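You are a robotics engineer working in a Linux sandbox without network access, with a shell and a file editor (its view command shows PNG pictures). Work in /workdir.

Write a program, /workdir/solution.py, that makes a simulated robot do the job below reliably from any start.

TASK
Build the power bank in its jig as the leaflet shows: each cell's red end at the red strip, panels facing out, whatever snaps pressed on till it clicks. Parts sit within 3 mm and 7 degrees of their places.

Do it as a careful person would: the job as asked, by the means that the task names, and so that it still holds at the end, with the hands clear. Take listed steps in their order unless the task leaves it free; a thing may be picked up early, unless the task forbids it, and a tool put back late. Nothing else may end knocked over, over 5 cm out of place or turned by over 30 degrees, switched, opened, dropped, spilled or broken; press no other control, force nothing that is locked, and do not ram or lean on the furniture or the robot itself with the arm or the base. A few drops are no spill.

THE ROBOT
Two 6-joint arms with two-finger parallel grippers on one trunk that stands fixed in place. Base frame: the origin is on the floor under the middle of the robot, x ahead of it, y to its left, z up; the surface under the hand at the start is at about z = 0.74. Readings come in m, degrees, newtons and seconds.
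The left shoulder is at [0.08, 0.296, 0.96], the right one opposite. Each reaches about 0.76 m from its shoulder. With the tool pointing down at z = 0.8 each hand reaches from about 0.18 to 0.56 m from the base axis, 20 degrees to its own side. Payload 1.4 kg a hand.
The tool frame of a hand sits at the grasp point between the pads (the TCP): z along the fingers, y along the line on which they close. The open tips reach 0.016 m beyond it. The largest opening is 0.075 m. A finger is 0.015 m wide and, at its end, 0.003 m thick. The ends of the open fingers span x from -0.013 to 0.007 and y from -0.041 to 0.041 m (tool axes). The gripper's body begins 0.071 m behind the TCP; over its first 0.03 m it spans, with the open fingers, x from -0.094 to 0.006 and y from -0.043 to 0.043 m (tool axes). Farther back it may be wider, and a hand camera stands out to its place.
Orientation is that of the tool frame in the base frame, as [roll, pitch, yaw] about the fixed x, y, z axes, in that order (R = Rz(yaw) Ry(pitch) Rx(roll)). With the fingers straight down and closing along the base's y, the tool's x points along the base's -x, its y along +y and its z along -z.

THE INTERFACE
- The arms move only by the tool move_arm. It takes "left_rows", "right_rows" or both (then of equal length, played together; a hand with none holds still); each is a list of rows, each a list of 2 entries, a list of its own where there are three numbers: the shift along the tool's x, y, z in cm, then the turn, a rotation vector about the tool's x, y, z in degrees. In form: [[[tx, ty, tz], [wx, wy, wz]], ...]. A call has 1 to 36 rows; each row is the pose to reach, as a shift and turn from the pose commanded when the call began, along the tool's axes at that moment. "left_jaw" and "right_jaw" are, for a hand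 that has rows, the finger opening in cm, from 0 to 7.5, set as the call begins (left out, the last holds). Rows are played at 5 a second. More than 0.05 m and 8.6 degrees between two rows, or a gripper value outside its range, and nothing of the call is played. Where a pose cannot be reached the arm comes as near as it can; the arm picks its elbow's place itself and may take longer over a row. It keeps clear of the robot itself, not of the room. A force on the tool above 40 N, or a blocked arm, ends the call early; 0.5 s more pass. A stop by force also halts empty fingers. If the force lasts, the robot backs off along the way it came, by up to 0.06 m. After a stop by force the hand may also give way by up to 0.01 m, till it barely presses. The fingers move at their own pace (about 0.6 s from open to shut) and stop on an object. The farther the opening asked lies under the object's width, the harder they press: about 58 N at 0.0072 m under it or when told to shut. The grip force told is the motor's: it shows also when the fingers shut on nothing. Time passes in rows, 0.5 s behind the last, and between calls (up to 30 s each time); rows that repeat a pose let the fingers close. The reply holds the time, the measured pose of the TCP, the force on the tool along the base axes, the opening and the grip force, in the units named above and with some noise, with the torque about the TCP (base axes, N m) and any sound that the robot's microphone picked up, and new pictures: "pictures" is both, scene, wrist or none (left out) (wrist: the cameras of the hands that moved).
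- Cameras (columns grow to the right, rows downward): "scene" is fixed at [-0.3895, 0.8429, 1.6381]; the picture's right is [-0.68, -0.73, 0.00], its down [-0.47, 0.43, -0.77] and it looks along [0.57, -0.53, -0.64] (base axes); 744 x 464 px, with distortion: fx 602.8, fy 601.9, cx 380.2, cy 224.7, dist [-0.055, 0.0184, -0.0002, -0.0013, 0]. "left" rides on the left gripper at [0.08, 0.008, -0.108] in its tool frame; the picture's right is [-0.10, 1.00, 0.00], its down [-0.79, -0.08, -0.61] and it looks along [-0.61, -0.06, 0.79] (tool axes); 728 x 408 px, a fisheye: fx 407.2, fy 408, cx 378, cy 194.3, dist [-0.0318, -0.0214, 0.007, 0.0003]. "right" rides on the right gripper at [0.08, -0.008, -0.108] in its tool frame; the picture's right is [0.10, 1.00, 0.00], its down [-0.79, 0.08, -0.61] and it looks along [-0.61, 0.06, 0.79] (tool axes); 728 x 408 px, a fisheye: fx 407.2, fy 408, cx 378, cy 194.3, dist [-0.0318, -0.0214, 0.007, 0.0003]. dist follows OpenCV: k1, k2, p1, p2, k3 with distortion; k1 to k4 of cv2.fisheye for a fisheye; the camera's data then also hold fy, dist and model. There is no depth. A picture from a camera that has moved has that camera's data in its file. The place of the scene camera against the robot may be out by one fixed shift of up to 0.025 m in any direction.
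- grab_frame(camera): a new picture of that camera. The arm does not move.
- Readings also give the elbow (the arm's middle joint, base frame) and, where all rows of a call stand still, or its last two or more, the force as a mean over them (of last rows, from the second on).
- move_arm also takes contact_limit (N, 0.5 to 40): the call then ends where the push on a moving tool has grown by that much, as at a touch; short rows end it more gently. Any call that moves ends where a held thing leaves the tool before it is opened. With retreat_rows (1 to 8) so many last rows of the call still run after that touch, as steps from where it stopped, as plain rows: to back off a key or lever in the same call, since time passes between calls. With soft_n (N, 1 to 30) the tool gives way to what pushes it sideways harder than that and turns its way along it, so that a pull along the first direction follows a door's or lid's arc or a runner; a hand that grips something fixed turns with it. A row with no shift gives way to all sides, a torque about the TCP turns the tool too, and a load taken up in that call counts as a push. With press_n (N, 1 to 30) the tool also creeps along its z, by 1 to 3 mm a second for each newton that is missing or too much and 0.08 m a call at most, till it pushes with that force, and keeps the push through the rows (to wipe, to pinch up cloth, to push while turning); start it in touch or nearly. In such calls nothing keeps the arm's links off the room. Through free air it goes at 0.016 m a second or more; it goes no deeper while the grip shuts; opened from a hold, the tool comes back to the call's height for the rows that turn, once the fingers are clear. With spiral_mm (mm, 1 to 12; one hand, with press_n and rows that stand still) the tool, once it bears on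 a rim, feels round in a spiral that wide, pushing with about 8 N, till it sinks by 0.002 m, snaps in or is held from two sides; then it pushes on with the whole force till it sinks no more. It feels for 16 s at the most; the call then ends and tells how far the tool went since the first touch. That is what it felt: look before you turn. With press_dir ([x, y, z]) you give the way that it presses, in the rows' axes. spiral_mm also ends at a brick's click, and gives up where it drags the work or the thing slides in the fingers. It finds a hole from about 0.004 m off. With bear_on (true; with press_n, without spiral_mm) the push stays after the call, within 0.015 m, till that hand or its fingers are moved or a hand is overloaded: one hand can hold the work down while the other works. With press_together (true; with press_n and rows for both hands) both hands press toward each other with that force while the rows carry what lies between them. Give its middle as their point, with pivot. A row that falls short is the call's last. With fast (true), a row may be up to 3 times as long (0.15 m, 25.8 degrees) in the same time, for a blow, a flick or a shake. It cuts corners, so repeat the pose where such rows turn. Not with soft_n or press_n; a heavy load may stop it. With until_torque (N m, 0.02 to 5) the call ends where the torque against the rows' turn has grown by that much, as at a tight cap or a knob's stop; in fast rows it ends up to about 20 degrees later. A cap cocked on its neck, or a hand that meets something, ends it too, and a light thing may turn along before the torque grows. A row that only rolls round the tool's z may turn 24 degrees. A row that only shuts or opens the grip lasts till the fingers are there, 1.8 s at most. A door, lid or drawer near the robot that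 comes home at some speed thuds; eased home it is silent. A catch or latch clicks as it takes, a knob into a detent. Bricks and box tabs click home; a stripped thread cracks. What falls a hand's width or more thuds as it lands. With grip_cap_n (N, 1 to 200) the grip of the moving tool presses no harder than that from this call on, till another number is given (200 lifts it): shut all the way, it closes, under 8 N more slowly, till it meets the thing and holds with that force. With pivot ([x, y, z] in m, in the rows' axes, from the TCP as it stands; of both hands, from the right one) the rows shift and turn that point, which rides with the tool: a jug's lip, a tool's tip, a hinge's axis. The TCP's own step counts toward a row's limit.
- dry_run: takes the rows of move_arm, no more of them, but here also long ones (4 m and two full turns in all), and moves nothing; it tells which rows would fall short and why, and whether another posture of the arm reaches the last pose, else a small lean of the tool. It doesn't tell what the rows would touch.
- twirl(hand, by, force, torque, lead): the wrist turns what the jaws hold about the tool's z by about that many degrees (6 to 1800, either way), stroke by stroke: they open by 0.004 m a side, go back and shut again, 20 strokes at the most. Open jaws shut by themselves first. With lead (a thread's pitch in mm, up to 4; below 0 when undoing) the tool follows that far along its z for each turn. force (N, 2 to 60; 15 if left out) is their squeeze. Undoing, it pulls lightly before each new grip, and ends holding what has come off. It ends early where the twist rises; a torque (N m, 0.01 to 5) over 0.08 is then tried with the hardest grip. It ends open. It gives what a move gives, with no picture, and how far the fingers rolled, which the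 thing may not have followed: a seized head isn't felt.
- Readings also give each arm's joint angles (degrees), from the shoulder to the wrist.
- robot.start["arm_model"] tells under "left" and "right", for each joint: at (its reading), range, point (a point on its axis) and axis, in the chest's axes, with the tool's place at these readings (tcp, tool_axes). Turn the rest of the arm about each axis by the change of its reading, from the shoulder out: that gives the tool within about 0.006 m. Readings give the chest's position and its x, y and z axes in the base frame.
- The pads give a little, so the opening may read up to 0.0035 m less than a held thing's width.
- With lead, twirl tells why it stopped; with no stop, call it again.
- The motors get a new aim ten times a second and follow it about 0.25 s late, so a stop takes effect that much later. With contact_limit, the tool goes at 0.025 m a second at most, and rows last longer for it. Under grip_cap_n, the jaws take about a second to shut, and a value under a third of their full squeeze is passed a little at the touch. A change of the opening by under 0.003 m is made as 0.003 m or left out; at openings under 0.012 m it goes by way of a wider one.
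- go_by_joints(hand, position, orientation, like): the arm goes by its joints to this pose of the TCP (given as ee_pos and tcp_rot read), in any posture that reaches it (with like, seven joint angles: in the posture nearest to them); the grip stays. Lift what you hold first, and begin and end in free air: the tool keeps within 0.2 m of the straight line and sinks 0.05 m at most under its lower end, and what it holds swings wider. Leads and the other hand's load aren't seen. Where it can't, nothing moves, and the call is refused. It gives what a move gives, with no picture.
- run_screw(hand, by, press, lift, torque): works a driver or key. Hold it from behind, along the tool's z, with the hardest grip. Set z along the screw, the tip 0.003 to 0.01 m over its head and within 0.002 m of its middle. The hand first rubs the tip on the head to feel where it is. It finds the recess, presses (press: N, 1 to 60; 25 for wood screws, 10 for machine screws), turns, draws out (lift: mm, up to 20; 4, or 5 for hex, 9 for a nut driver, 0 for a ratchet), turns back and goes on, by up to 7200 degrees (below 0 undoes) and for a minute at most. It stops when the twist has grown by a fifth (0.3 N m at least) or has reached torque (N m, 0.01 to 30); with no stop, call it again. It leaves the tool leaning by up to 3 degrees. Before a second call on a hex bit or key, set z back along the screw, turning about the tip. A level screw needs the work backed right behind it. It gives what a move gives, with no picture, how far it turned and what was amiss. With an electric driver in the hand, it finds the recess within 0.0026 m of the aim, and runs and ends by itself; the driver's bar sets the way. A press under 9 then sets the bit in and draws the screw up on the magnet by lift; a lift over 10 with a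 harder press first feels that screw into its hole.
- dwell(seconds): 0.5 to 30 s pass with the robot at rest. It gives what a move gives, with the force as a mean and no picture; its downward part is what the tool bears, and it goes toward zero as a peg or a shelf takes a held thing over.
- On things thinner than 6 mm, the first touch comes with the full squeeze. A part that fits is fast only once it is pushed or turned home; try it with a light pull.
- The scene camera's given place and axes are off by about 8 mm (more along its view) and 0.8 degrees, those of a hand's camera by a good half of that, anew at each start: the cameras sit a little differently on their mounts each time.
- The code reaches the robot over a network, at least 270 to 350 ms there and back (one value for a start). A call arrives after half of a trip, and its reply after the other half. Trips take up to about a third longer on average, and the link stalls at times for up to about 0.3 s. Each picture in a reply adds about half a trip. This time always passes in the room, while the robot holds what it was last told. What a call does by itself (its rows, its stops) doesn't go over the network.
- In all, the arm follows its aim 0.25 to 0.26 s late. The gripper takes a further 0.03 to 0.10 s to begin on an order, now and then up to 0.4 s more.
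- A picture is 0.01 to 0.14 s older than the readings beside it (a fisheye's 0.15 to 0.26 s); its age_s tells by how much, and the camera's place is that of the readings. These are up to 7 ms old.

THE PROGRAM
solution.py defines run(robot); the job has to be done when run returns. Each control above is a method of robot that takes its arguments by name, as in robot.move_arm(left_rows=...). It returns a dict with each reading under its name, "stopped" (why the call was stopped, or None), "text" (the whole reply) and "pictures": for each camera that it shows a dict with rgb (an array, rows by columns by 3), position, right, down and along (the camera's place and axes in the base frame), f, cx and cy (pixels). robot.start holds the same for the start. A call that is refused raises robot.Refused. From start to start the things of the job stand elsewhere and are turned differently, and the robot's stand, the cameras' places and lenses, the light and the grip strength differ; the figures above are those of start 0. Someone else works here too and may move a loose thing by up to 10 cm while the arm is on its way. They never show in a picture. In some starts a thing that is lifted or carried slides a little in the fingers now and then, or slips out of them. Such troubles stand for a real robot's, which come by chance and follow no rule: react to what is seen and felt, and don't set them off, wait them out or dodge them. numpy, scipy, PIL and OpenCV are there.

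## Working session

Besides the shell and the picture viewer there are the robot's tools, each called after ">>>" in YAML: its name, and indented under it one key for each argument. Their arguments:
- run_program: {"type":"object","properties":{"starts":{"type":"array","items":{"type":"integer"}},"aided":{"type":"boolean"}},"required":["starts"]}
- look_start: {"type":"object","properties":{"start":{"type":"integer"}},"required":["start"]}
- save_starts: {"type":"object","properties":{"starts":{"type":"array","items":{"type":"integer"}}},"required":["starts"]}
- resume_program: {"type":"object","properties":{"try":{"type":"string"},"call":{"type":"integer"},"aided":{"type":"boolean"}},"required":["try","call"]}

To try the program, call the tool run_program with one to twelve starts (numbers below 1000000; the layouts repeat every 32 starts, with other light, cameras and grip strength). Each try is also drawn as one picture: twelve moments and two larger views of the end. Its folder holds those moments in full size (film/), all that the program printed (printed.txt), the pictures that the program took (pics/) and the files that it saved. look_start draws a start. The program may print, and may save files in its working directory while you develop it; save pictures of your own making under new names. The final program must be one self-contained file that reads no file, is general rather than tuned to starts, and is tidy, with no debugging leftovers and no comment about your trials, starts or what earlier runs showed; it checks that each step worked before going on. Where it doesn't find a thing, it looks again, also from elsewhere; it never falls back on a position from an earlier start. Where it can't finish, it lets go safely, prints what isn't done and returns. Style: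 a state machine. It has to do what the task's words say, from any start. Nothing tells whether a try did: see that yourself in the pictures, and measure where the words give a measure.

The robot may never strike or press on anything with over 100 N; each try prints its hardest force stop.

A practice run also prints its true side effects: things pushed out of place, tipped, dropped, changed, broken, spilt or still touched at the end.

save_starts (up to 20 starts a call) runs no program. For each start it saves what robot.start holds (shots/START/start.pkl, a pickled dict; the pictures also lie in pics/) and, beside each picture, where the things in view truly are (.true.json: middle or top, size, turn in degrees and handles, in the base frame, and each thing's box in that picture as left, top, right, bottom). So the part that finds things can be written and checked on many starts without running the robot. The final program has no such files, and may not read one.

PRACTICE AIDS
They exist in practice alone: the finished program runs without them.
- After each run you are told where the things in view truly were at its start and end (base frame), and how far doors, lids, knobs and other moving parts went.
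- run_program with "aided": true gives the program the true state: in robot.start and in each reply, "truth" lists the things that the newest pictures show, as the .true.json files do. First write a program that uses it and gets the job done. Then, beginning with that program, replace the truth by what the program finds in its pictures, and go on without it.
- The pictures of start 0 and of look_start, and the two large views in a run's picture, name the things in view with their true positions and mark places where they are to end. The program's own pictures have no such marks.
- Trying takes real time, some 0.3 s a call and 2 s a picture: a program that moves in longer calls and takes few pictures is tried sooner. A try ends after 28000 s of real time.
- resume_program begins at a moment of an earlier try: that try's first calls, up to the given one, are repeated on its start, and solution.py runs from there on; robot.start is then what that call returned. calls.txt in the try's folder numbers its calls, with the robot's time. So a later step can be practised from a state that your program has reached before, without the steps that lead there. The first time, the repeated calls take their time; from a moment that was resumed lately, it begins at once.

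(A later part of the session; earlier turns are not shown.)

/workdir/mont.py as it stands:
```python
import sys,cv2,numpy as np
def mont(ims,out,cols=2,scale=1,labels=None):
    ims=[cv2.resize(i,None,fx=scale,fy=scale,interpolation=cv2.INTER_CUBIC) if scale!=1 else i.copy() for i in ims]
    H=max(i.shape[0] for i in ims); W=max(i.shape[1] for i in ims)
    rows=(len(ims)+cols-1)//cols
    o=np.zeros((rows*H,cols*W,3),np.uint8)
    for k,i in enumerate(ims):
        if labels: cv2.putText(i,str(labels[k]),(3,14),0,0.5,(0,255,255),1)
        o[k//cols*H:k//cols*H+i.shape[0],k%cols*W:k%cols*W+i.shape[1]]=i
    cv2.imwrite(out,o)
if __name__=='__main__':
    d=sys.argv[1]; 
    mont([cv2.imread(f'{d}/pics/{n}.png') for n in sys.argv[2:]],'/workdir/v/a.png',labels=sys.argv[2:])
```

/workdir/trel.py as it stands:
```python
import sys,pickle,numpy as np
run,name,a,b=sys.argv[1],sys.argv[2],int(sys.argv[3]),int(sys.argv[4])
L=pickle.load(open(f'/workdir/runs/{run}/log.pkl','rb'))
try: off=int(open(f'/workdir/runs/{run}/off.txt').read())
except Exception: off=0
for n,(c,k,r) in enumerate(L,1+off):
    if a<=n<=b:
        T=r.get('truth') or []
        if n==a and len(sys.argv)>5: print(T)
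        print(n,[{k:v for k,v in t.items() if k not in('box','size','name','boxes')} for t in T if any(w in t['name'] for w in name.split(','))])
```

```bash
cd /workdir && python3 tt.py 038_start149 | cut -c1-300 | tail -60
```

```text
== 038_start149
[24] overview 518.9 90.0 740.0 trays 2 missing ['display'] 33s
[26]red_str l c1.0 r15 p0: 0.3,-3.7,8.9/8.7 ~7~-2.2,-0.8,4.7/4.8 IN ~2~see0.50[-0.5 0.2 4.1] see0.68[0.4 0.0 0.5] done t=150
[68]black_s l c0.4 r5 p0: -0.8,3.1,8.5/9.4 ~5~-2.1,-1.5,4.5/5.3 IN ~2~see0.57[0.4 0.6 0.8] done t=202
[97]cell l c1.0 r0 p13: 0.3,-0.3,9.1 ~-0.8,-1.2,5.8/5.8 IN open t=247
[115]cell l c1.0 r0 p14: -0.1,0.8,9.4 ~0.8,-1.1,6.0/6.0 IN open t=288
[138]cell l c3.8 D r0 p0: [153]cell l c0.8 r0 p6: -0.6,1.5,8.9 ~-1.9,0.5,5.1/5.1 IN open t=362
[172]cell l c3.8 D r-1 p9: [188]cell l c0.8 r0 p6: 0.8,-0.9,8.7 ~-0.4,-0.6,4.4/4.4 IN open t=434
[207]cell l c3.9 D r-5 p9: [222]cell l c0.8 r0 p6: 0.2,0.3,8.9 ~-0.8,-2.1,3.6/3.6 IN open t=507
[242]cell l c5.3 D r0 p0: [265]cell l c0.8 r0 p6: -0.8,1.3,8.2 ~-1.5,-0.2,3.8/3.8 IN open t=584
s SNAP cell s SNAP cell s SNAP cell s SNAP cell s SNAP cell s SNAP cell [330]circuit r c1.7 r0 p-14: 1.4,0.8,3.1/3.6 ~2~1.2,0.3,-0.8/-0.4 IN see0.56[-0.7 2.8 3.2] see0.54[0.1 2.1 3.7] see0.57[-0.2 3.9 2.1] [359] ** check -> plan setbacks 1.0 true 524 10 761 y-90 t12 
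[362]circuit l c2.5 r0 p24: 1.3,0.6,3.8/4.0 ~-1.3,-1.9,-0.2/-0.6 IN see0.55[-0.0 -0.4 -0.4] done t=778
[381] ** plan -> search setbacks 1.0 true 521 10 758 y-90 t0 
[384] ** search -> plan setbacks 1.0 true 521 10 758 y-90 t0 
[390]display r c2.4 r0 p38: -0.1,0.7,0.6/0.9 s SNAP done t=860
[415]lamp_pa l c1.5 r-15 p20: 0.5,1.6,9.6/9.7 ~2~-0.0,-0.8,0.7/-0.1 IN see0.80[0.7 -1.9 1.3] done t=914
[441]port_pa r c1.2 r0 p21: -0.7,0.4,9.6/9.9 ~0.7,-1.7,3.5/2.9 IN see0.48[0.5 -3.1 0.3] see0.55[0.3 0.6 -1.0] done t=962
[464]bar r c4.1 D r0 p0: [481]bar l c1.3 r0 p0: 1.4,4.8,4.2/4.4 ~6~1.7,0.6,2.5/2.6 IN s SNAP done t=1067
[508]bar r c4.2 D r5 p0: [526]bar l c1.3 r0 p0: 1.5,4.2,3.6/4.9 ~5~-1.4,-0.4,1.2/1.3 IN s SNAP done t=1184
[555]lid l c9.5 r-45 p0: [571] ** take -> put_aside setbacks 0.5 true 697 50 775 y-91 t3 
[571] ** put_aside -> put_down setbacks 0.5 true 697 50 775 y-91 t3 
[580]lid l c0.2 r0 p7: m? m? -1.5,1.0,0.8/0.7 ~-0.2,-0.1,-0.5/0.5 IN [601] !! heard: snap / stopped in row 9 (left hand): the arm was blocked; the commanded pose is now the measured one
[601] ** HALTED stopped in row 9 (left hand): the arm was blocked; the commanded pose is now the measured one
SNAP [603] !! heard: pop
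open t=1299
nosnap(l,p0) [615] ** tap -> check setbacks 2.0 true 523 91 784 y-90 t0 
see0.62[-1.6 0.9 -0.2] open t=1325
[624] !! stopped in row 9 (left hand): the arm was blocked (hand on something outside); the commanded pose is now the measured one
[624] ** HALTED stopped in row 9 (left hand): the arm was blocked (hand on something outside); the commanded pose is now the measured one
nosnap(l,p-1) [625] ** tap -> check setbacks 3.0 true 523 91 784 y-90 t0 
see0.63[-1.2 1.7 1.3] [629] ** check -> plan setbacks 4.0 true 523 91 784 y-90 t0 
[631]lid l c0.2 r5 p7: m? m? -2.0,1.3,2.4/0.9 ~-0.9,0.2,0.7/1.4 IN s SNAP [654] !! heard: pop
open t=1397
[662] !! stopped in row 7 (left hand): the held thing left the tool; the commanded pose is now the measured one
[662] ** HALTED stopped in row 7 (left hand): the held thing left the tool; the commanded pose is now the measured one
nosnap(l,p2) [663] ** tap -> check setbacks 5.0 true 584 61 778 y-104 t28 
see0.11[0.0 0.0 0.0] see0.10[0.0 0.0 0.0] see0.09[0.0 0.0 0.0] [671] ** check -> plan setbacks 6.0 true 584 61 778 y-104 t28 
[675] ** inspect -> search setbacks 7.0
[740] ** search -> plan setbacks 7.0
[740] ** plan -> search setbacks 8.0
[808] ** search -> plan setbacks 8.0
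[808] ** plan -> search setbacks 9.0
[876] ** search -> plan setbacks 9.0
[876] ** plan -> search setbacks 10.0
[945] ** search -> plan setbacks 10.0
[945] ** plan -> give_up setbacks 11.0
[945] ** give_up -> finish setbacks 11.0
```

```bash
cd /workdir && sed -n '/^\[379\]/,/^\[440\]/p' runs/038_start135/trace.txt | cut -c1-160 | head -90; python3 trel.py 038_start135 'port panel' 388 425 | cut -c1-150 | awk 'NR%2==0'; python3 show.py s=0.9 cols=3 038_start135:379,392,396,420,424,450
```

```text
[379]     fit tray 0.53 n696 d 1.9 0.4 1.1 0.2 -0.1 0.0
[379]   reexamine 0.53 0.54 d -0.6 -11.2 8.8 2.1 6.0 0.2 
[379]   reexamine 0.50 0.42 d -0.1 -1.8 1.2 -0.0 -0.1 -0.1 
[379] inspect port_panel right c1.5 final r0 p28 at 0 -5 19 open 17.6 true 456 -129 760 y-84 t0 (est 438.8 -130.9 760.5) 1s
[382]   settle -0.2 0.1 -0.6 bias -1.4 -0.6 -2.6
[383]   settle -0.4 0.4 -0.3 bias -1.6 -0.4 -2.8
[384]   grip 0.0 -> 2.8 F 59.7
[386]     fit part 0.20 n49 d 0.0 3.9 1.7 0.8 0.3 0.5
[386]    gauge d 0.0 3.9 1.7 0.8 0.3 0.5 true 457 -129 804 y-84 t0 (est 443.5 -131.0 805.0)
[388]     fit part 0.12 n41 d 0.2 2.6 0.3 0.9 0.2 0.4
[388]     fit part 0.33 n36 d -0.0 10.3 4.6 9.8 0.1 0.1
[388]    gauge d 0.0 -0.0 -0.0 -0.0 -0.0 0.0 
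[388]     fit housing 0.50 n900 d 0.2 -0.9 0.1 -0.1 -0.1 -0.0
[388]   measure True -0.6 2.1 28.5 0.0 0.3 0.2 true 537 36 790 y-90 t1 (est 522.1 36.4 790.3)
[391]   settle 0.2 0.5 0.8 bias 0.7 0.6 0.4
[392]     fit part 0.27 n49 d 0.1 4.3 2.3 0.6 0.2 0.5
[392]     fit part 0.29 n45 d -0.1 11.2 3.7 12.1 0.2 0.1
[392]    gauge d 0.0 -0.0 -0.0 -0.0 -0.0 0.0 
[392]     fit housing 0.48 n900 d -0.2 -0.6 0.2 0.1 0.0 0.1
[392]   measure True 0.5 -0.7 15.7 -0.4 -0.1 0.0 true 534 35 777 y-90 t1 (est 519.6 35.6 777.3)
[395]   hop 0.0 0.0 -> -0.5 2.5 11.0 -0.0 ends 10.6 11.5 F [8.1, 6.2, 2.1]
[396]   rub -0.5 2.5 0.0 0.0 -> -0.7 2.0 10.8 -0.0 ends 10.9 10.8 F [-1.6, -1.6, 1.5]
[397]   rub -0.2 2.8 0.0 0.5 -> -0.1 3.6 10.5 -0.2 ends 10.4 10.6 F [-0.2, 0.0, 2.0]
[398]   rub -0.5 -2.8 -0.0 -0.5 -> -1.1 -0.1 10.7 -0.2 ends 10.4 11.0 F [2.6, 1.8, 1.9]
[399]   rub -0.8 2.8 -0.0 0.4 -> -1.8 3.1 10.8 -0.1 ends 10.6 10.9 F [5.2, 2.9, 1.7]
[400]   rub -1.0 -2.8 0.0 -0.7 -> -1.0 0.1 10.1 -0.2 ends 9.8 10.5 F [-3.4, -3.8, 1.4]
[401]   rub -1.2 2.8 0.1 0.4 -> -1.0 3.1 10.7 -0.2 ends 10.6 10.8 F [0.6, 0.9, 2.3]
[402]   rub -1.5 -2.8 0.0 -1.0 -> -2.1 0.2 10.7 -0.2 ends 10.3 11.1 F [3.4, 3.7, 2.5]
[403]   rub -1.8 2.8 0.0 0.4 -> -0.1 1.9 10.5 -0.1 ends 10.4 10.6 F [-2.8, -2.4, 1.8]
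[404]   rub -2.0 -2.8 0.1 -1.2 -> -1.5 -2.4 9.9 -0.2 ends 9.9 9.9 F [-9.4, -7.1, 1.4]
[405]   rub -2.3 2.8 -0.1 0.5 -> -2.0 2.8 10.6 -0.1 ends 10.4 10.7 F [2.1, 2.5, 2.5]
[406]   rub -2.5 -2.8 0.1 -1.2 -> -2.7 -0.8 10.4 -0.1 ends 10.3 10.4 F [1.6, 2.0, 1.7]
[407]   rub -2.0 2.8 -0.1 0.5 -> -4.0 3.5 10.8 -0.1 ends 10.7 11.0 F [6.5, 5.0, 3.8]
[408]   rub -1.6 -2.8 0.1 -1.4 -> -3.2 -1.2 11.3 -0.0 ends 11.2 11.4 F [7.5, 6.3, 1.6]
[409]   rub -1.1 2.8 0.1 0.4 -> -1.7 2.7 10.9 -0.0 ends 10.9 10.9 F [5.2, 4.2, 1.3]
[410]   rub -0.7 -2.8 0.2 -1.5 -> -0.7 -1.4 11.1 -0.2 ends 11.1 11.1 F [7.7, 7.1, 2.5]
[411]   rub -0.2 2.8 0.1 0.4 -> -0.2 2.1 10.6 -0.1 ends 10.5 10.7 F [1.4, 0.2, 2.1]
[412]   rub 0.2 -2.8 0.2 -1.6 -> 0.3 -2.8 10.2 -0.3 ends 10.1 10.3 F [-5.3, -5.5, 0.4]
[413]   rub 0.7 2.8 0.1 0.5 -> 1.0 2.9 10.4 0.0 ends 10.3 10.5 F [0.5, 1.2, 3.5]
[414]   rub 1.1 -2.8 0.2 -1.6 -> 0.3 -1.8 10.6 0.0 ends 10.4 10.7 F [-2.2, -2.8, 0.1]
[415]   rub 1.6 2.8 0.1 0.5 -> 1.4 2.7 10.5 -0.1 ends 10.4 10.6 F [0.2, 1.0, 2.8]
[415]   rubbed False
[415] ** insert -> bring setbacks 1.0 true 536 36 773 y-90 t0 (est 519.6 35.6 777.3)
[417]     fit part 0.14 n46 d 0.2 3.4 1.2 0.8 0.2 0.5
[417]     fit part 0.37 n38 d -0.0 10.0 4.7 9.1 0.1 0.1
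[417]    gauge d 0.0 -0.0 -0.0 -0.0 -0.0 0.0 
[417]     fit housing 0.51 n900 d 0.7 -0.2 0.0 -0.2 -0.1 -0.1
[417]   measure True -0.3 1.4 30.6 0.3 -0.0 0.1 true 536 36 793 y-90 t0 (est 521.9 35.8 792.2)
[419]   settle -0.6 0.4 -1.1 bias -0.7 0.6 -3.8
[420]     fit part 0.26 n51 d 0.1 3.7 1.8 0.8 0.2 0.5
[420]     fit part 0.31 n45 d -0.1 11.1 3.8 12.0 0.2 0.1
[420]    gauge d 0.0 -0.0 -0.0 0.0 0.0 0.0 
[420]     fit housing 0.49 n900 d 0.6 -0.3 0.1 -0.0 0.0 0.0
[420]   measure True 0.2 0.4 17.9 0.1 -0.2 -0.0 true 535 36 780 y-90 t1 (est 520.9 35.1 779.3)
[421]   hop 0.0 0.0 -> -1.2 1.4 10.6 0.0 ends 10.4 10.8 F [-0.2, -0.8, 1.1]
[422]   rub -1.2 1.4 0.0 0.0 -> -0.1 1.3 10.3 0.1 ends 10.2 10.4 F [-2.8, -2.5, 1.4]
[423]   rub -0.2 2.8 0.0 0.5 -> -0.5 2.8 10.8 -0.1 ends 10.8 10.9 F [3.6, 3.0, 3.4]
[424]   rub -0.5 -2.8 -0.0 -0.5 -> -1.8 0.8 10.1 -0.3 ends 9.8 10.5 F [0.7, 0.6, 2.6]
[425]   rub -0.8 2.8 0.0 0.5 -> -2.5 2.9 11.1 0.2 ends 10.8 11.4 F [8.0, 6.6, 3.0]
[426]   rub -1.0 -2.8 0.1 -0.8 -> -1.1 0.7 10.8 -0.4 ends 10.6 11.0 F [7.9, 6.3, 2.3]
[427]   rub -1.2 2.8 0.2 0.5 -> -0.9 3.2 10.2 -0.0 ends 10.1 10.4 F [0.3, 1.2, 2.5]
[428]   rub -1.5 -2.8 0.1 -1.1 -> -0.7 -0.5 9.8 -0.3 ends 9.7 9.9 F [-9.2, -7.7, 0.8]
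[429]   rub -1.8 2.8 0.1 0.5 -> -1.0 2.1 10.5 0.1 ends 10.5 10.6 F [0.7, 1.0, 1.5]
[430]   rub -2.0 -2.8 0.0 -1.3 -> -1.3 -1.0 11.0 -0.1 ends 10.8 11.2 F [8.0, 6.7, 1.6]
[431]   rub -2.3 2.8 0.1 0.5 -> -1.2 2.4 10.1 -0.2 ends 10.1 10.1 F [-0.3, -0.5, 3.1]
[432]   rub -2.5 -2.8 -0.0 -1.4 -> -3.5 -1.0 10.3 -0.3 ends 10.1 10.4 F [-2.9, -3.0, 1.1]
[433]   rub -2.0 2.8 -0.0 0.5 -> -2.1 2.6 11.3 -0.1 ends 11.2 11.5 F [8.4, 6.9, 2.0]
[434]   rub -1.6 -2.8 0.1 -1.5 -> -0.9 -3.3 11.1 -0.0 ends 11.2 11.1 F [7.7, 6.8, 1.4]
[435]   rub -1.1 2.8 -0.0 0.6 -> -0.2 -2.7 11.8 0.2 ends 12.2 11.4 F [6.4, 6.2, 3.2]
[436]   rub -0.7 -2.8 0.0 -1.5 -> -0.1 -4.2 10.2 -0.1 ends 10.2 10.1 F [-9.5, -7.7, 2.2]
[437]   rub -0.2 2.8 -0.1 1.0 -> -2.1 3.0 9.9 -0.1 ends 9.6 10.2 F [-4.4, -2.8, 1.1]
[438]   rub 0.2 -2.8 -0.0 -1.4 -> 1.3 -0.5 11.0 -0.4 ends 10.9 11.1 F [7.9, 6.4, 1.5]
[439]   rub 0.7 2.8 0.1 0.9 -> -0.7 4.0 10.2 -0.2 ends 10.1 10.4 F [-3.0, -1.9, 2.7]
[440]   rub 1.1 -2.8 -0.1 -1.6 -> -0.3 -0.0 10.2 -0.1 ends 9.9 10.5 F [2.3, 2.2, 2.8]
389 [{'centre': [0.536, 0.036, 0.782], 'yaw': -90.0, 'tilt': 1, 'foot_top_z': [0.769, 0.795]}]
391 [{'centre': [0.534, 0.035, 0.777], 'yaw': -90.0, 'tilt': 1, 'foot_top_z': [0.764, 0.79]}]
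393 [{'centre': [0.538, 0.038, 0.773], 'yaw': -90.0, 'tilt': 1, 'foot_top_z': [0.76, 0.785]}]
395 [{'centre': [0.537, 0.037, 0.772], 'yaw': -90.0, 'tilt': 1, 'foot_top_z': [0.76, 0.785]}]
397 [{'centre': [0.538, 0.038, 0.773], 'yaw': -90.0, 'tilt': 0, 'foot_top_z': [0.76, 0.785]}]
399 [{'centre': [0.538, 0.038, 0.773], 'yaw': -90.0, 'tilt': 0, 'foot_top_z': [0.76, 0.785]}]
401 [{'centre': [0.537, 0.038, 0.773], 'yaw': -90.0, 'tilt': 0, 'foot_top_z': [0.76, 0.785]}]
403 [{'centre': [0.536, 0.038, 0.773], 'yaw': -90.0, 'tilt': 1, 'foot_top_z': [0.76, 0.785]}]
405 [{'centre': [0.537, 0.04, 0.773], 'yaw': -90.0, 'tilt': 0, 'foot_top_z': [0.76, 0.785]}]
407 [{'centre': [0.538, 0.041, 0.772], 'yaw': -90.0, 'tilt': 0, 'foot_top_z': [0.76, 0.785]}]
409 [{'centre': [0.536, 0.039, 0.773], 'yaw': -90.0, 'tilt': 1, 'foot_top_z': [0.76, 0.785]}]
411 [{'centre': [0.536, 0.038, 0.773], 'yaw': -90.0, 'tilt': 0, 'foot_top_z': [0.76, 0.785]}]
413 [{'centre': [0.537, 0.037, 0.773], 'yaw': -90.0, 'tilt': 0, 'foot_top_z': [0.76, 0.785]}]
415 [{'centre': [0.536, 0.036, 0.773], 'yaw': -90.0, 'tilt': 0, 'foot_top_z': [0.76, 0.785]}]
417 [{'centre': [0.536, 0.036, 0.793], 'yaw': -90.0, 'tilt': 0, 'foot_top_z': [0.78, 0.805]}]
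419 [{'centre': [0.535, 0.036, 0.78], 'yaw': -90.0, 'tilt': 1, 'foot_top_z': [0.767, 0.793]}]
421 [{'centre': [0.536, 0.037, 0.772], 'yaw': -90.0, 'tilt': 0, 'foot_top_z': [0.76, 0.785]}]
423 [{'centre': [0.537, 0.037, 0.773], 'yaw': -90.0, 'tilt': 0, 'foot_top_z': [0.76, 0.785]}]
425 [{'centre': [0.538, 0.038, 0.772], 'yaw': -90.0, 'tilt': 0, 'foot_top_z': [0.76, 0.785]}]
```

View /workdir/v/a.png

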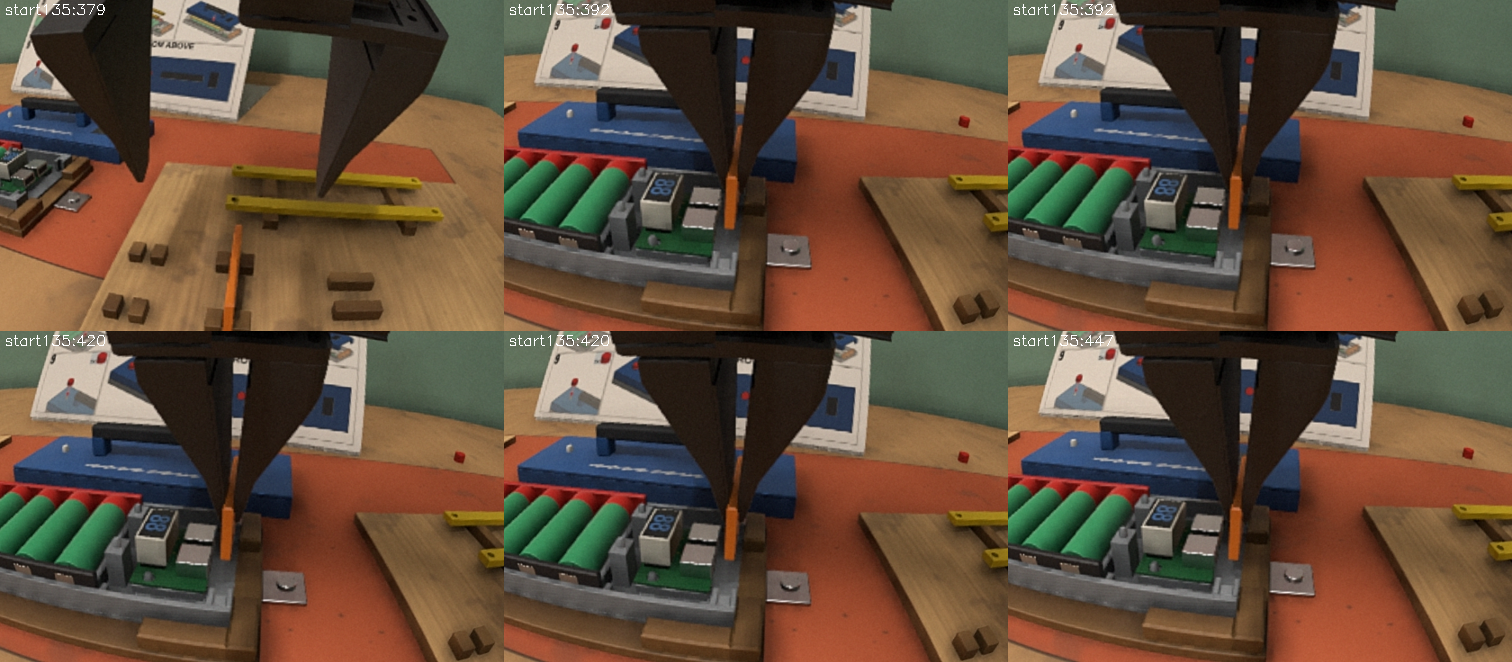

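```bash
cd /workdir && cat src/i_scene.py; ls runs/038_start135/st | sed -n '/037[0-9]/p'; sed -n '/^\[37[0-9]\]/p' runs/038_start135/trace.txt | cut -c1-200
```

```text
TRAYS = [(cell_tray_shape(), [("red strip", 0, 0, 17), ("black strip", 0, -46, 17)]),        # with what they hold, and where
         (part_tray_shape(), [("bar", 5, 75, 18.3), ("bar", 5, 123, 18.3), ("port panel", -65, 0, 20.5),
                              ("circuit board", 0, 0, 20.7), ("lamp panel", -115, 0, 20.5)])]
FAINT, FAIR, GOOD = 0.28, 0.38, 0.45    # matches that do for a part in its seat, where it is expected, and for a new find


class Scene:
    """What is known to be on the table."""

    def __init__(self, arms):
        self.survey = Survey(arms)
        self.housing, self.jig, self.leaflet = None, Body(jig_shape(), None), None
        self.trays, self.holders, self.parts, self.merged = [], [], [], []
        self.leads = []                 # what matched a part too poorly to be taken for one, with the match
        self.floors = (9, 16, 23)       # the heights (mm) at which a thing may lie on the housing

    def bodies(self, but=None):
        fixed = [self.housing, self.jig] if self.housing else []
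        return [body for body in fixed + self.trays + self.parts if body is not but]

    def around(self, view, body):
        """The other bodies that may cover or back this one in a picture, with their poses in the camera."""
        reach, to_camera = norm(body.shape.bounds[1] - body.shape.bounds[0]) / 2 + 0.04, inv(view.camera)
        return [(other.shape, to_camera @ other.pose) for other in self.bodies(body)
                if other.pose is not None and other.distance(body.place) < reach]

    def taken(self, view, hue, also=()):
        """The pixels in which known things may account for a hue; shade and glare may lie anywhere on the housing."""
        to_camera = inv(view.camera)
        mask = hue_mask(view, self.housing.shape, to_camera @ self.housing.pose, hue, 5 * MM)
        for body in [self.housing, self.jig] * (hue in ("pale", "black")) + self.parts + list(also):
            mask |= hull_mask(view, body.shape, to_camera @ body.pose, 2.5 * MM)
        return mask

    def gaps(self, points):
        """How high each point is over the table or a tray."""
        under = points * [1, 1, 0] + (TABLE_Z + 4 * MM) * Z
        return points[..., 2] - TABLE_Z - 8 * MM * sum(tray.distance(under) < -1.5 * MM for tray in self.trays)

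    def on_housing(self, point):
        return self.housing.distance(np.r_[point[:2], TABLE_Z + 7 * MM]) < 3 * MM

    def loose(self, kind):
        return [part for part in self.parts if part.kind is kind and part.seat is None]

    def missing(self, kind):
        return len(kind.seats) - sum(part.kind is kind for part in self.parts + self.merged)

    def forget(self, part):
        self.parts.remove(part)
        self.leads = [(merit, lead) for merit, lead in self.leads if lead.kind is not part.kind]

    def holder(self, part):
        """The pose of the tray's holder in which a part stands, if any."""
        for kind, tray, at in self.holders:
            offset = apply(inv(tray.pose @ at), part.place)
            if kind is part.kind and norm(offset[:2]) < 14 * MM and part.pose[2, 2] > 0.93:
                return tray.pose @ at

    def sight(self, view, fixture, least=0.0):
        """Finds a fixed thing in a picture and learns from it; gives its pose if it shows well."""
        prior, cov = self.survey.prior(view, fixture)
        if prior[2, 3] < 0.05 or norm(prior[:3, 3]) > 0.58:
            return None
        fit = fit_shape(view, fixture.shape, prior, cov, view.up, self.around(view, fixture))
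        if fit.count < 80 or fit.score < max(least, 0.2 + 22 / fit.count) or fit.cost > 40:
            return None
        self.survey.learn(view, fixture, fit)
        self.refresh()
        return view.camera @ fit.T

    def sight_fixtures(self, view):
        for fixture in self.survey.fixtures:
            near = fixture.distance(view.arm.pose_at(view.q)[:3, 3]) < 0.15
            if near and self.sight(view, fixture, 0.4) is None and fixture in self.trays:
                self.follow(view, fixture)

    def follow(self, view, tray):
        """Finds a tray again if it has been pushed."""
        prior = inv(view.camera) @ tray.pose
        fit = fit_shape(view, tray.shape, prior, spread([15, 15, 2], [0.6, 0.6, 4]), view.up, self.around(view, tray))
        if fit.count > 250 and fit.score > 0.5 and norm((fit.T - prior)[:3, 3]) > 6 * MM:
            self.survey.forget(tray)
            self.survey.learn(view, tray, fit)
            self.refresh()

    def merge(self, part):
        """Makes a part that has snapped on the housing one body with it; the lid covers all that is in it."""
        lid = part.kind.name == "lid"
        if part in self.parts and part.kind.name != "display":
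            shape = part.shape.joined(gloom_shape()) if part.kind.name == "cell" else part.shape
            self.housing.shape = closed_shape() if lid else self.housing.shape.joined(shape, part.seat[:3, 3])
            self.merged += [other for other in self.parts if other is part or lid and other.seat is not None]
            self.parts = [other for other in self.parts if other not in self.merged]
            self.floors = (38,) if lid else self.floors

    def refresh(self):
        """Keeps all things where the survey now puts them."""
        self.jig.pose = self.housing.pose
        for part in self.parts + self.merged:
            if part.seat is not None:
                part.pose = self.housing.pose @ part.seat
            elif part.anchor:
                arm, q, held = part.anchor
                part.pose = arm.pose_at(q) @ held
        for arm in self.survey.arms:
            if arm.holding:
                arm.holding.pose = arm.held

    def adopt(self, fixture, views, fits):
        """Takes a fixed thing into the survey, from fits (merit, view, fit) and then from the other pictures."""
        fits = sorted(fits, key=lambda entry: -entry[0])
        fixture.pose, used = fits[0][1].camera @ fits[0][2].T, []
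        self.survey.add(fixture)
        for merit, view, fit in fits:
            if merit > 0.7 * fits[0][0] and view not in used and self.survey.surprise(view, fixture, fit) < 30:
                self.survey.learn(view, fixture, fit)
                self.refresh()
                used.append(view)
        for _ in range(2):
            for view in sorted(views, key=lambda view: off_centre(view, fixture.place)):
                if view not in used and self.sight(view, fixture, 0.47) is not None:
                    used.append(view)

    def find_housing(self, views):
        shape, fits = housing_shape(), []
        for view in views:
            nothing = np.zeros(view.hidden.shape, bool)
            for points in stains(view, "pale", nothing, TABLE_Z + 15 * MM, 0.003, 0.04):
                placing = inv(view.camera) @ best_placing(view, shape, "pale", np.eye(4), TABLE_Z, points, nothing)
                for prior in placing, placing @ HALF_TURN:
                    cov = spread([9, 6, 5], [3, 3, 4]) + along_ray(prior, 25)
                    fit = fit_shape(view, shape, prior, cov, view.up, [(self.jig.shape, prior)])
                    fits.append((fit.merit * min(1, fit.count / 400), view, fit))
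        if any(merit > 0.45 for merit, _, _ in fits):
            self.housing = Body(shape, None)
            self.adopt(self.housing, views, fits)

    def find_leaflet(self, views):
        """The leaflet's stand is the large pale thing behind the housing; all behind its foot is kept clear of."""
        frame, feet = self.housing.pose, []
        for view in views:
            pale = (hue_map(view) == HUES.index("pale")) & (view.hidden == 0) & ~self.taken(view, "pale")
            pale = cv2.morphologyEx(pale.astype(np.uint8), cv2.MORPH_OPEN, np.ones((3, 25), np.uint8))
            x, y, _ = apply(inv(frame), on_level(view, np.argwhere(pale)[:, ::-1], TABLE_Z)).T
            behind = np.sort(y[(abs(x) < 0.25) & (0.12 < y) & (y < 0.4)])
            if len(behind) > 500:
                feet.append(behind[100])
        if feet:
            lean = shift(y=np.median(feet) - 10 * MM) @ turn(X, -10 * DEG)
            self.leaflet = Body(Shape([(-330, 330, 0, 300, -10, 300, WHITE)], step=50), frame @ lean)

    def find_tray(self, views, shape, holders):
        """Looks for a tray under the parts that may stand in its holders: (kind, place on the tray)."""
        fits = []
        for kind, at in holders:
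            for part in self.loose(kind):
                view = min(views, key=lambda view: off_centre(view, part.place))
                place = on_level(view, view.project(apply(inv(view.camera), part.place[None])), TABLE_Z + at[2, 3])[0]
                level = Body(kind.shape, pose(rot(Z * heading(part.pose)), place), kind, spread([3, 3, 1.5], [0.5, 0.5, 4]))
                self.parts.remove(part)
                self.examine(view, level)
                self.parts.append(part)
                for twin in EITHER_WAY:
                    tray = Body(shape, pose(rot(Z * heading(level.pose @ twin)), level.place) @ inv(at))
                    cov = carried(spread([3, 3, 5], 2), at)
                    fit = fit_shape(view, shape, inv(view.camera) @ tray.pose, cov, view.up, self.around(view, tray), 1)
                    fits.append((fit.merit * min(1, fit.count / 200), view, fit))
        best = max(fits, key=lambda entry: entry[0], default=(0,))
        if best[0] > 0.3:
            self.trays.append(Body(shape, None))
            self.adopt(self.trays[-1], views, [best])
            return self.trays[-1]

    def examine(self, view, part, mm=1.0, least=FAIR):
        """Fits a loose part to a picture. Gives how well it matched, and how much the picture has to say."""
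        prior, others = inv(view.camera) @ part.pose, self.around(view, part)
        if prior[2, 3] < 0.05 or norm(prior[:3, 3]) > 0.65:
            return 0.0, 0.0
        shown = likeness(view, part.shape, prior, others)[1]
        if shown < 0.35:
            return 0.0, 0.0
        fit = fit_shape(view, part.shape, prior, part.cov + view.arm_doubt(prior, mm, 0.3 * mm), view.up, others)
        match = np.sqrt(max(fit.merit, 0) * likeness(view, part.shape, fit.T, others)[0])
        likelihood = part.kind.likelihood(view.camera @ fit.T) ** min(norm(fit.T[:3, 3]) / 0.3, 1.2)    # counts less from near by
        match *= likelihood + 0.5 * hollowness(view, part.shape, fit.T)
        if match > least:
            part.pose = view.camera @ fit.T
            part.cov = 4 * fit.cov + spread(0.4, 0.6) + along_ray(fit.T, 15 * norm(fit.T[:3, 3]))
            part.pin(view.arm, view.q)
        return match, shown * min(1, 0.25 / norm(prior[:3, 3])) ** 2

    def reexamine(self, view, part):
        """Whether a picture shows the part about where it was, lying in any way; brings its pose up to date."""
        rivals = [Body(part.shape, part.pose, part.kind, part.cov + spread(6, 8))]
        match = self.examine(view, part, 2)[0]
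        if match < 0.75 and not (self.holder(part) is not None and match > GOOD):
            self.parts.remove(part)
            rivals += [Body(part.shape, shift(*part.place) @ guise, part.kind, spread(3, 10)) for guise in part.kind.guises]
            rivals = [(rival, self.examine(view, rival)[0]) for rival in rivals]
            rivals += [self.candidate(view, part.kind, hue, points, taken) for hue, points, taken in self.patches(view, part.kind)
                       if np.abs(points - part.place).max(1).min() < 15 * MM]
            rival, rival_match = max(rivals, key=lambda entry: entry[1])
            if rival_match > max(match + 0.03, GOOD) and rival.distance(part.place) < 25 * MM:
                part.pose, part.cov, part.anchor, match = rival.pose, rival.cov, rival.anchor, rival_match
                self.ground(part)
                self.examine(view, part)
            self.parts.append(part)
        if match > FAIR:
            self.orient([view], part)
            self.ground(part)
            self.parts = [other for other in self.parts
                          if other is part or other.seat is not None or other.distance(part.place) > 0]
        return match > FAIR

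    def rise(self, part):
        """How much higher than its pose a part likeliest lies; None where it clearly rests on another thing."""
        lifts, lean = np.arange(-15, 30) * MM, part.pose[:3, :3] @ part.cov[:3, :3] @ part.pose[2, :3]
        points = apply(part.pose, part.shape.points[::2]) + np.outer(lifts, lean / lean[2])[:, None]
        gaps = self.gaps(points).min(1)
        best = np.argmin((gaps / (1.2 * MM)).clip(None, 3) ** 2 + lifts ** 2 / lean[2])
        return lifts[best] - gaps[best] if gaps[best] < 3.6 * MM else None

    def ground(self, part):
        """Lays a part on its holder, the tray or the table."""
        if self.on_housing(part.place):
            return
        holder, up = self.holder(part), part.pose[2, :3]
        flat = max((rest[2, :3] for rest in part.kind.rests), key=lambda axis: axis @ up)
        if holder is not None or angle_between(flat, up) < part.kind.levels:
            part.constrain(np.c_[np.zeros((3, 3)), skew(up)], flat - up, 0.2 * DEG)
        rise = self.rise(part) if holder is None else holder[2, 3] - part.place[2]
        if rise is not None:
            part.constrain(np.r_[part.pose[2, :3], np.zeros(3)][None], [rise], 1.0 * MM)
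        if holder is not None and len(part.kind.twins) == 1 and part.pose[:3, 0] @ holder[:3, 0] < 0:
            part.pose, part.cov = part.pose @ HALF_TURN, carried(part.cov, HALF_TURN)
        part.pin(*part.anchor[:2])

    def patches(self, view, kind, also=()):
        """The patches of colour that may belong to a part of that kind, with the pixels that are accounted for."""
        for hue in kind.hues:
            taken = self.taken(view, hue, also)
            for points in stains(view, hue, taken, TABLE_Z + 12 * MM, kind.area, 60 * kind.area):
                yield hue, points, taken

    def candidate(self, view, kind, hue, points, taken):
        """The pose of a part of that kind that best explains a patch of colour."""
        best, best_match = None, 0.0
        for rest, floor in product(kind.rests, self.floors if self.on_housing(np.median(points, 0)) else (6,)):
            height = TABLE_Z + floor * MM + kind.half_height(rest)
            part = Body(kind.shape, best_placing(view, kind.shape, hue, rest, height, points, taken), kind)
            part.cov = carried(spread(2, 5 if kind.axle is None else [12, 12, 4]), inv(rest))
            part.cov += along_ray(inv(view.camera) @ part.pose, 9)
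            match = self.examine(view, part, least=FAINT)[0]
            if match > best_match:
                best, best_match = part, match
        return best, best_match

    def orient(self, views, part):
        """Turns a part into another pose of the same outline, if the pictures show its marks that way."""
        seen = [(view, inv(view.camera) @ part.pose) for view in views]
        votes = [sum(contest(view, part.shape, T, T @ flip) for view, T in seen) for flip in part.kind.flips]
        if min(votes, default=0) < -0.25:
            flip = part.kind.flips[np.argmin([vote - part.kind.likelihood(part.pose @ flip)
                                              for vote, flip in zip(votes, part.kind.flips)])]
            part.pose, part.cov = part.pose @ flip, carried(part.cov, inv(flip))
            part.pin(*part.anchor[:2])

    def confirm(self, views, part):
        """Fits a part to the pictures that should show it best; gives how well they bear it out."""
        nearest = sorted(views, key=lambda view: -off_centre(view, part.place))[-4:]
        looks = np.array([self.examine(view, part, 2.5) for view in nearest[-1:] + nearest])[1:]
        self.orient([view for view, (match, _) in zip(nearest, looks) if match > GOOD], part)
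        return looks[:, 0] @ looks[:, 1] / (looks[:, 1].sum() + 0.02)

    def find(self, views, kind, guesses=(), least=GOOD):
        """Adds the parts of a kind that are not known yet, as far as the pictures show them."""
        found = [Body(kind.shape, T, kind, spread(2, 1.5)) for T in guesses]
        merits, tried = [self.confirm(views, part) for part in found], set()
        for view in views * 2:
            if sum(merit > 0.55 for merit in merits) >= self.missing(kind) + (not guesses):
                break
            for hue, points, taken in self.patches(view, kind, [part for part, merit in zip(found, merits) if merit > GOOD]):
                mark = (view, tuple(points.mean(0).round(2)))
                if mark in tried or self.leaflet and self.leaflet.distance(np.median(points, 0)) < 0:
                    continue
                tried.add(mark)
                part, match = self.candidate(view, kind, hue, points, taken)
                if match > FAINT:
                    found.append(part)
                    merits.append(self.confirm(views, part) if match > least else match)
        for merit, part in sorted(zip(merits, found), key=lambda entry: -entry[0]):
            if merit > least and self.missing(kind) and all(other.distance(part.place) > 0 for other in self.parts):
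                self.parts.append(part)
            elif merit > FAINT:
                self.leads.append((merit, part))

    def find_held(self, views, kind, holder):
        """Adds the part in a holder at that pose, if the pictures show it there."""
        part = Body(kind.shape, holder, kind, spread(2, 1.5))
        merit = self.confirm(views, part)
        part.pose, part.cov = holder, spread(3, 1.5)
        if merit > FAIR:
            self.parts.append(part)
            self.ground(part)
        else:
            self.leads.append((GOOD, part))

    def lead(self, kind, followed):
        """The likeliest lead to a part of that kind, apart from the known parts and from the leads followed."""
        leads = [(merit, part) for merit, part in self.leads if part.kind is kind and
                 all(other.distance(part.place) > 0 for other in self.parts) and
                 all(norm(other.place - part.place) > 25 * MM for other in followed)]
        return max(leads, key=lambda entry: entry[0], default=(0, None))[1]

    def take_stock(self, views, kinds):
        """Finds the parts that are still missing, and the trays that some of them come in."""
        for name in "lid", "bar", "cell", "red strip", "black strip", "port panel":
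            if self.missing(kinds[name]):
                self.find(views, kinds[name])
        for shape, holds in TRAYS:
            holders = [(kinds[name], shift(*np.array(place) * MM)) for name, *place in holds]
            tray = self.find_tray(views, shape, holders)
            if tray:
                self.parts = [part for part in self.parts if part.kind not in dict(holders)]
                for kind, at in holders:
                    self.holders.append((kind, tray, at))
                    self.find_held(views, kind, tray.pose @ at)
        for kind in kinds.values():
            if self.missing(kind):
                self.find(views, kind)
        for part in self.parts:
            if part.seat is None:
                self.ground(part)


def off_centre(view, point):
    """Smaller for the pictures that show a point nearer and more in their middle."""
    seen = apply(inv(view.camera), point)
    return norm(seen) * (1 + angle_between(seen, np.array([0, -0.15, 1]))) + (not view.shows(view.project(seen), 30))
0371_release.pkl
0374_check.pkl
0376_choose.pkl
0376_inspect.pkl
0376_plan.pkl
0379_take.pkl
[370]   rub 0.5 1.0 0.0 0.0 -> 0.6 0.7 9.2 -0.0 ends 9.1 9.2 F [0.6, -0.6, 2.7]
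[371]   rub 0.2 2.8 0.0 0.5 -> -0.2 -0.2 0.4 -0.0 ends 0.8 0.0 F [-7.5, 0.8, 0.0]
[371]   rubbed True
[373]   grip 14.8 -> 14.8 F 0.0
[376]     fit housing 0.53 n900 d 1.1 0.7 0.9 -0.3 0.1 0.2
[376]   in_seat 0.79 0.75 d 1.3 -1.4 1.6 -1.5 -6.3 -0.3 true 522 242 761 y-90 t0 (est 519.9 240.5 764.0)
[376] END check lamp_panel done t=764
[376] PLAN port_panel right c1.5 final r0 p28 at 0 -5 19 open 17.6 t=764 0s
[379]     fit tray 0.53 n696 d 1.9 0.4 1.1 0.2 -0.1 0.0
[379]   reexamine 0.53 0.54 d -0.6 -11.2 8.8 2.1 6.0 0.2 
[379]   reexamine 0.50 0.42 d -0.1 -1.8 1.2 -0.0 -0.1 -0.1 
[379] inspect port_panel right c1.5 final r0 p28 at 0 -5 19 open 17.6 true 456 -129 760 y-84 t0 (est 438.8 -130.9 760.5) 1s
```

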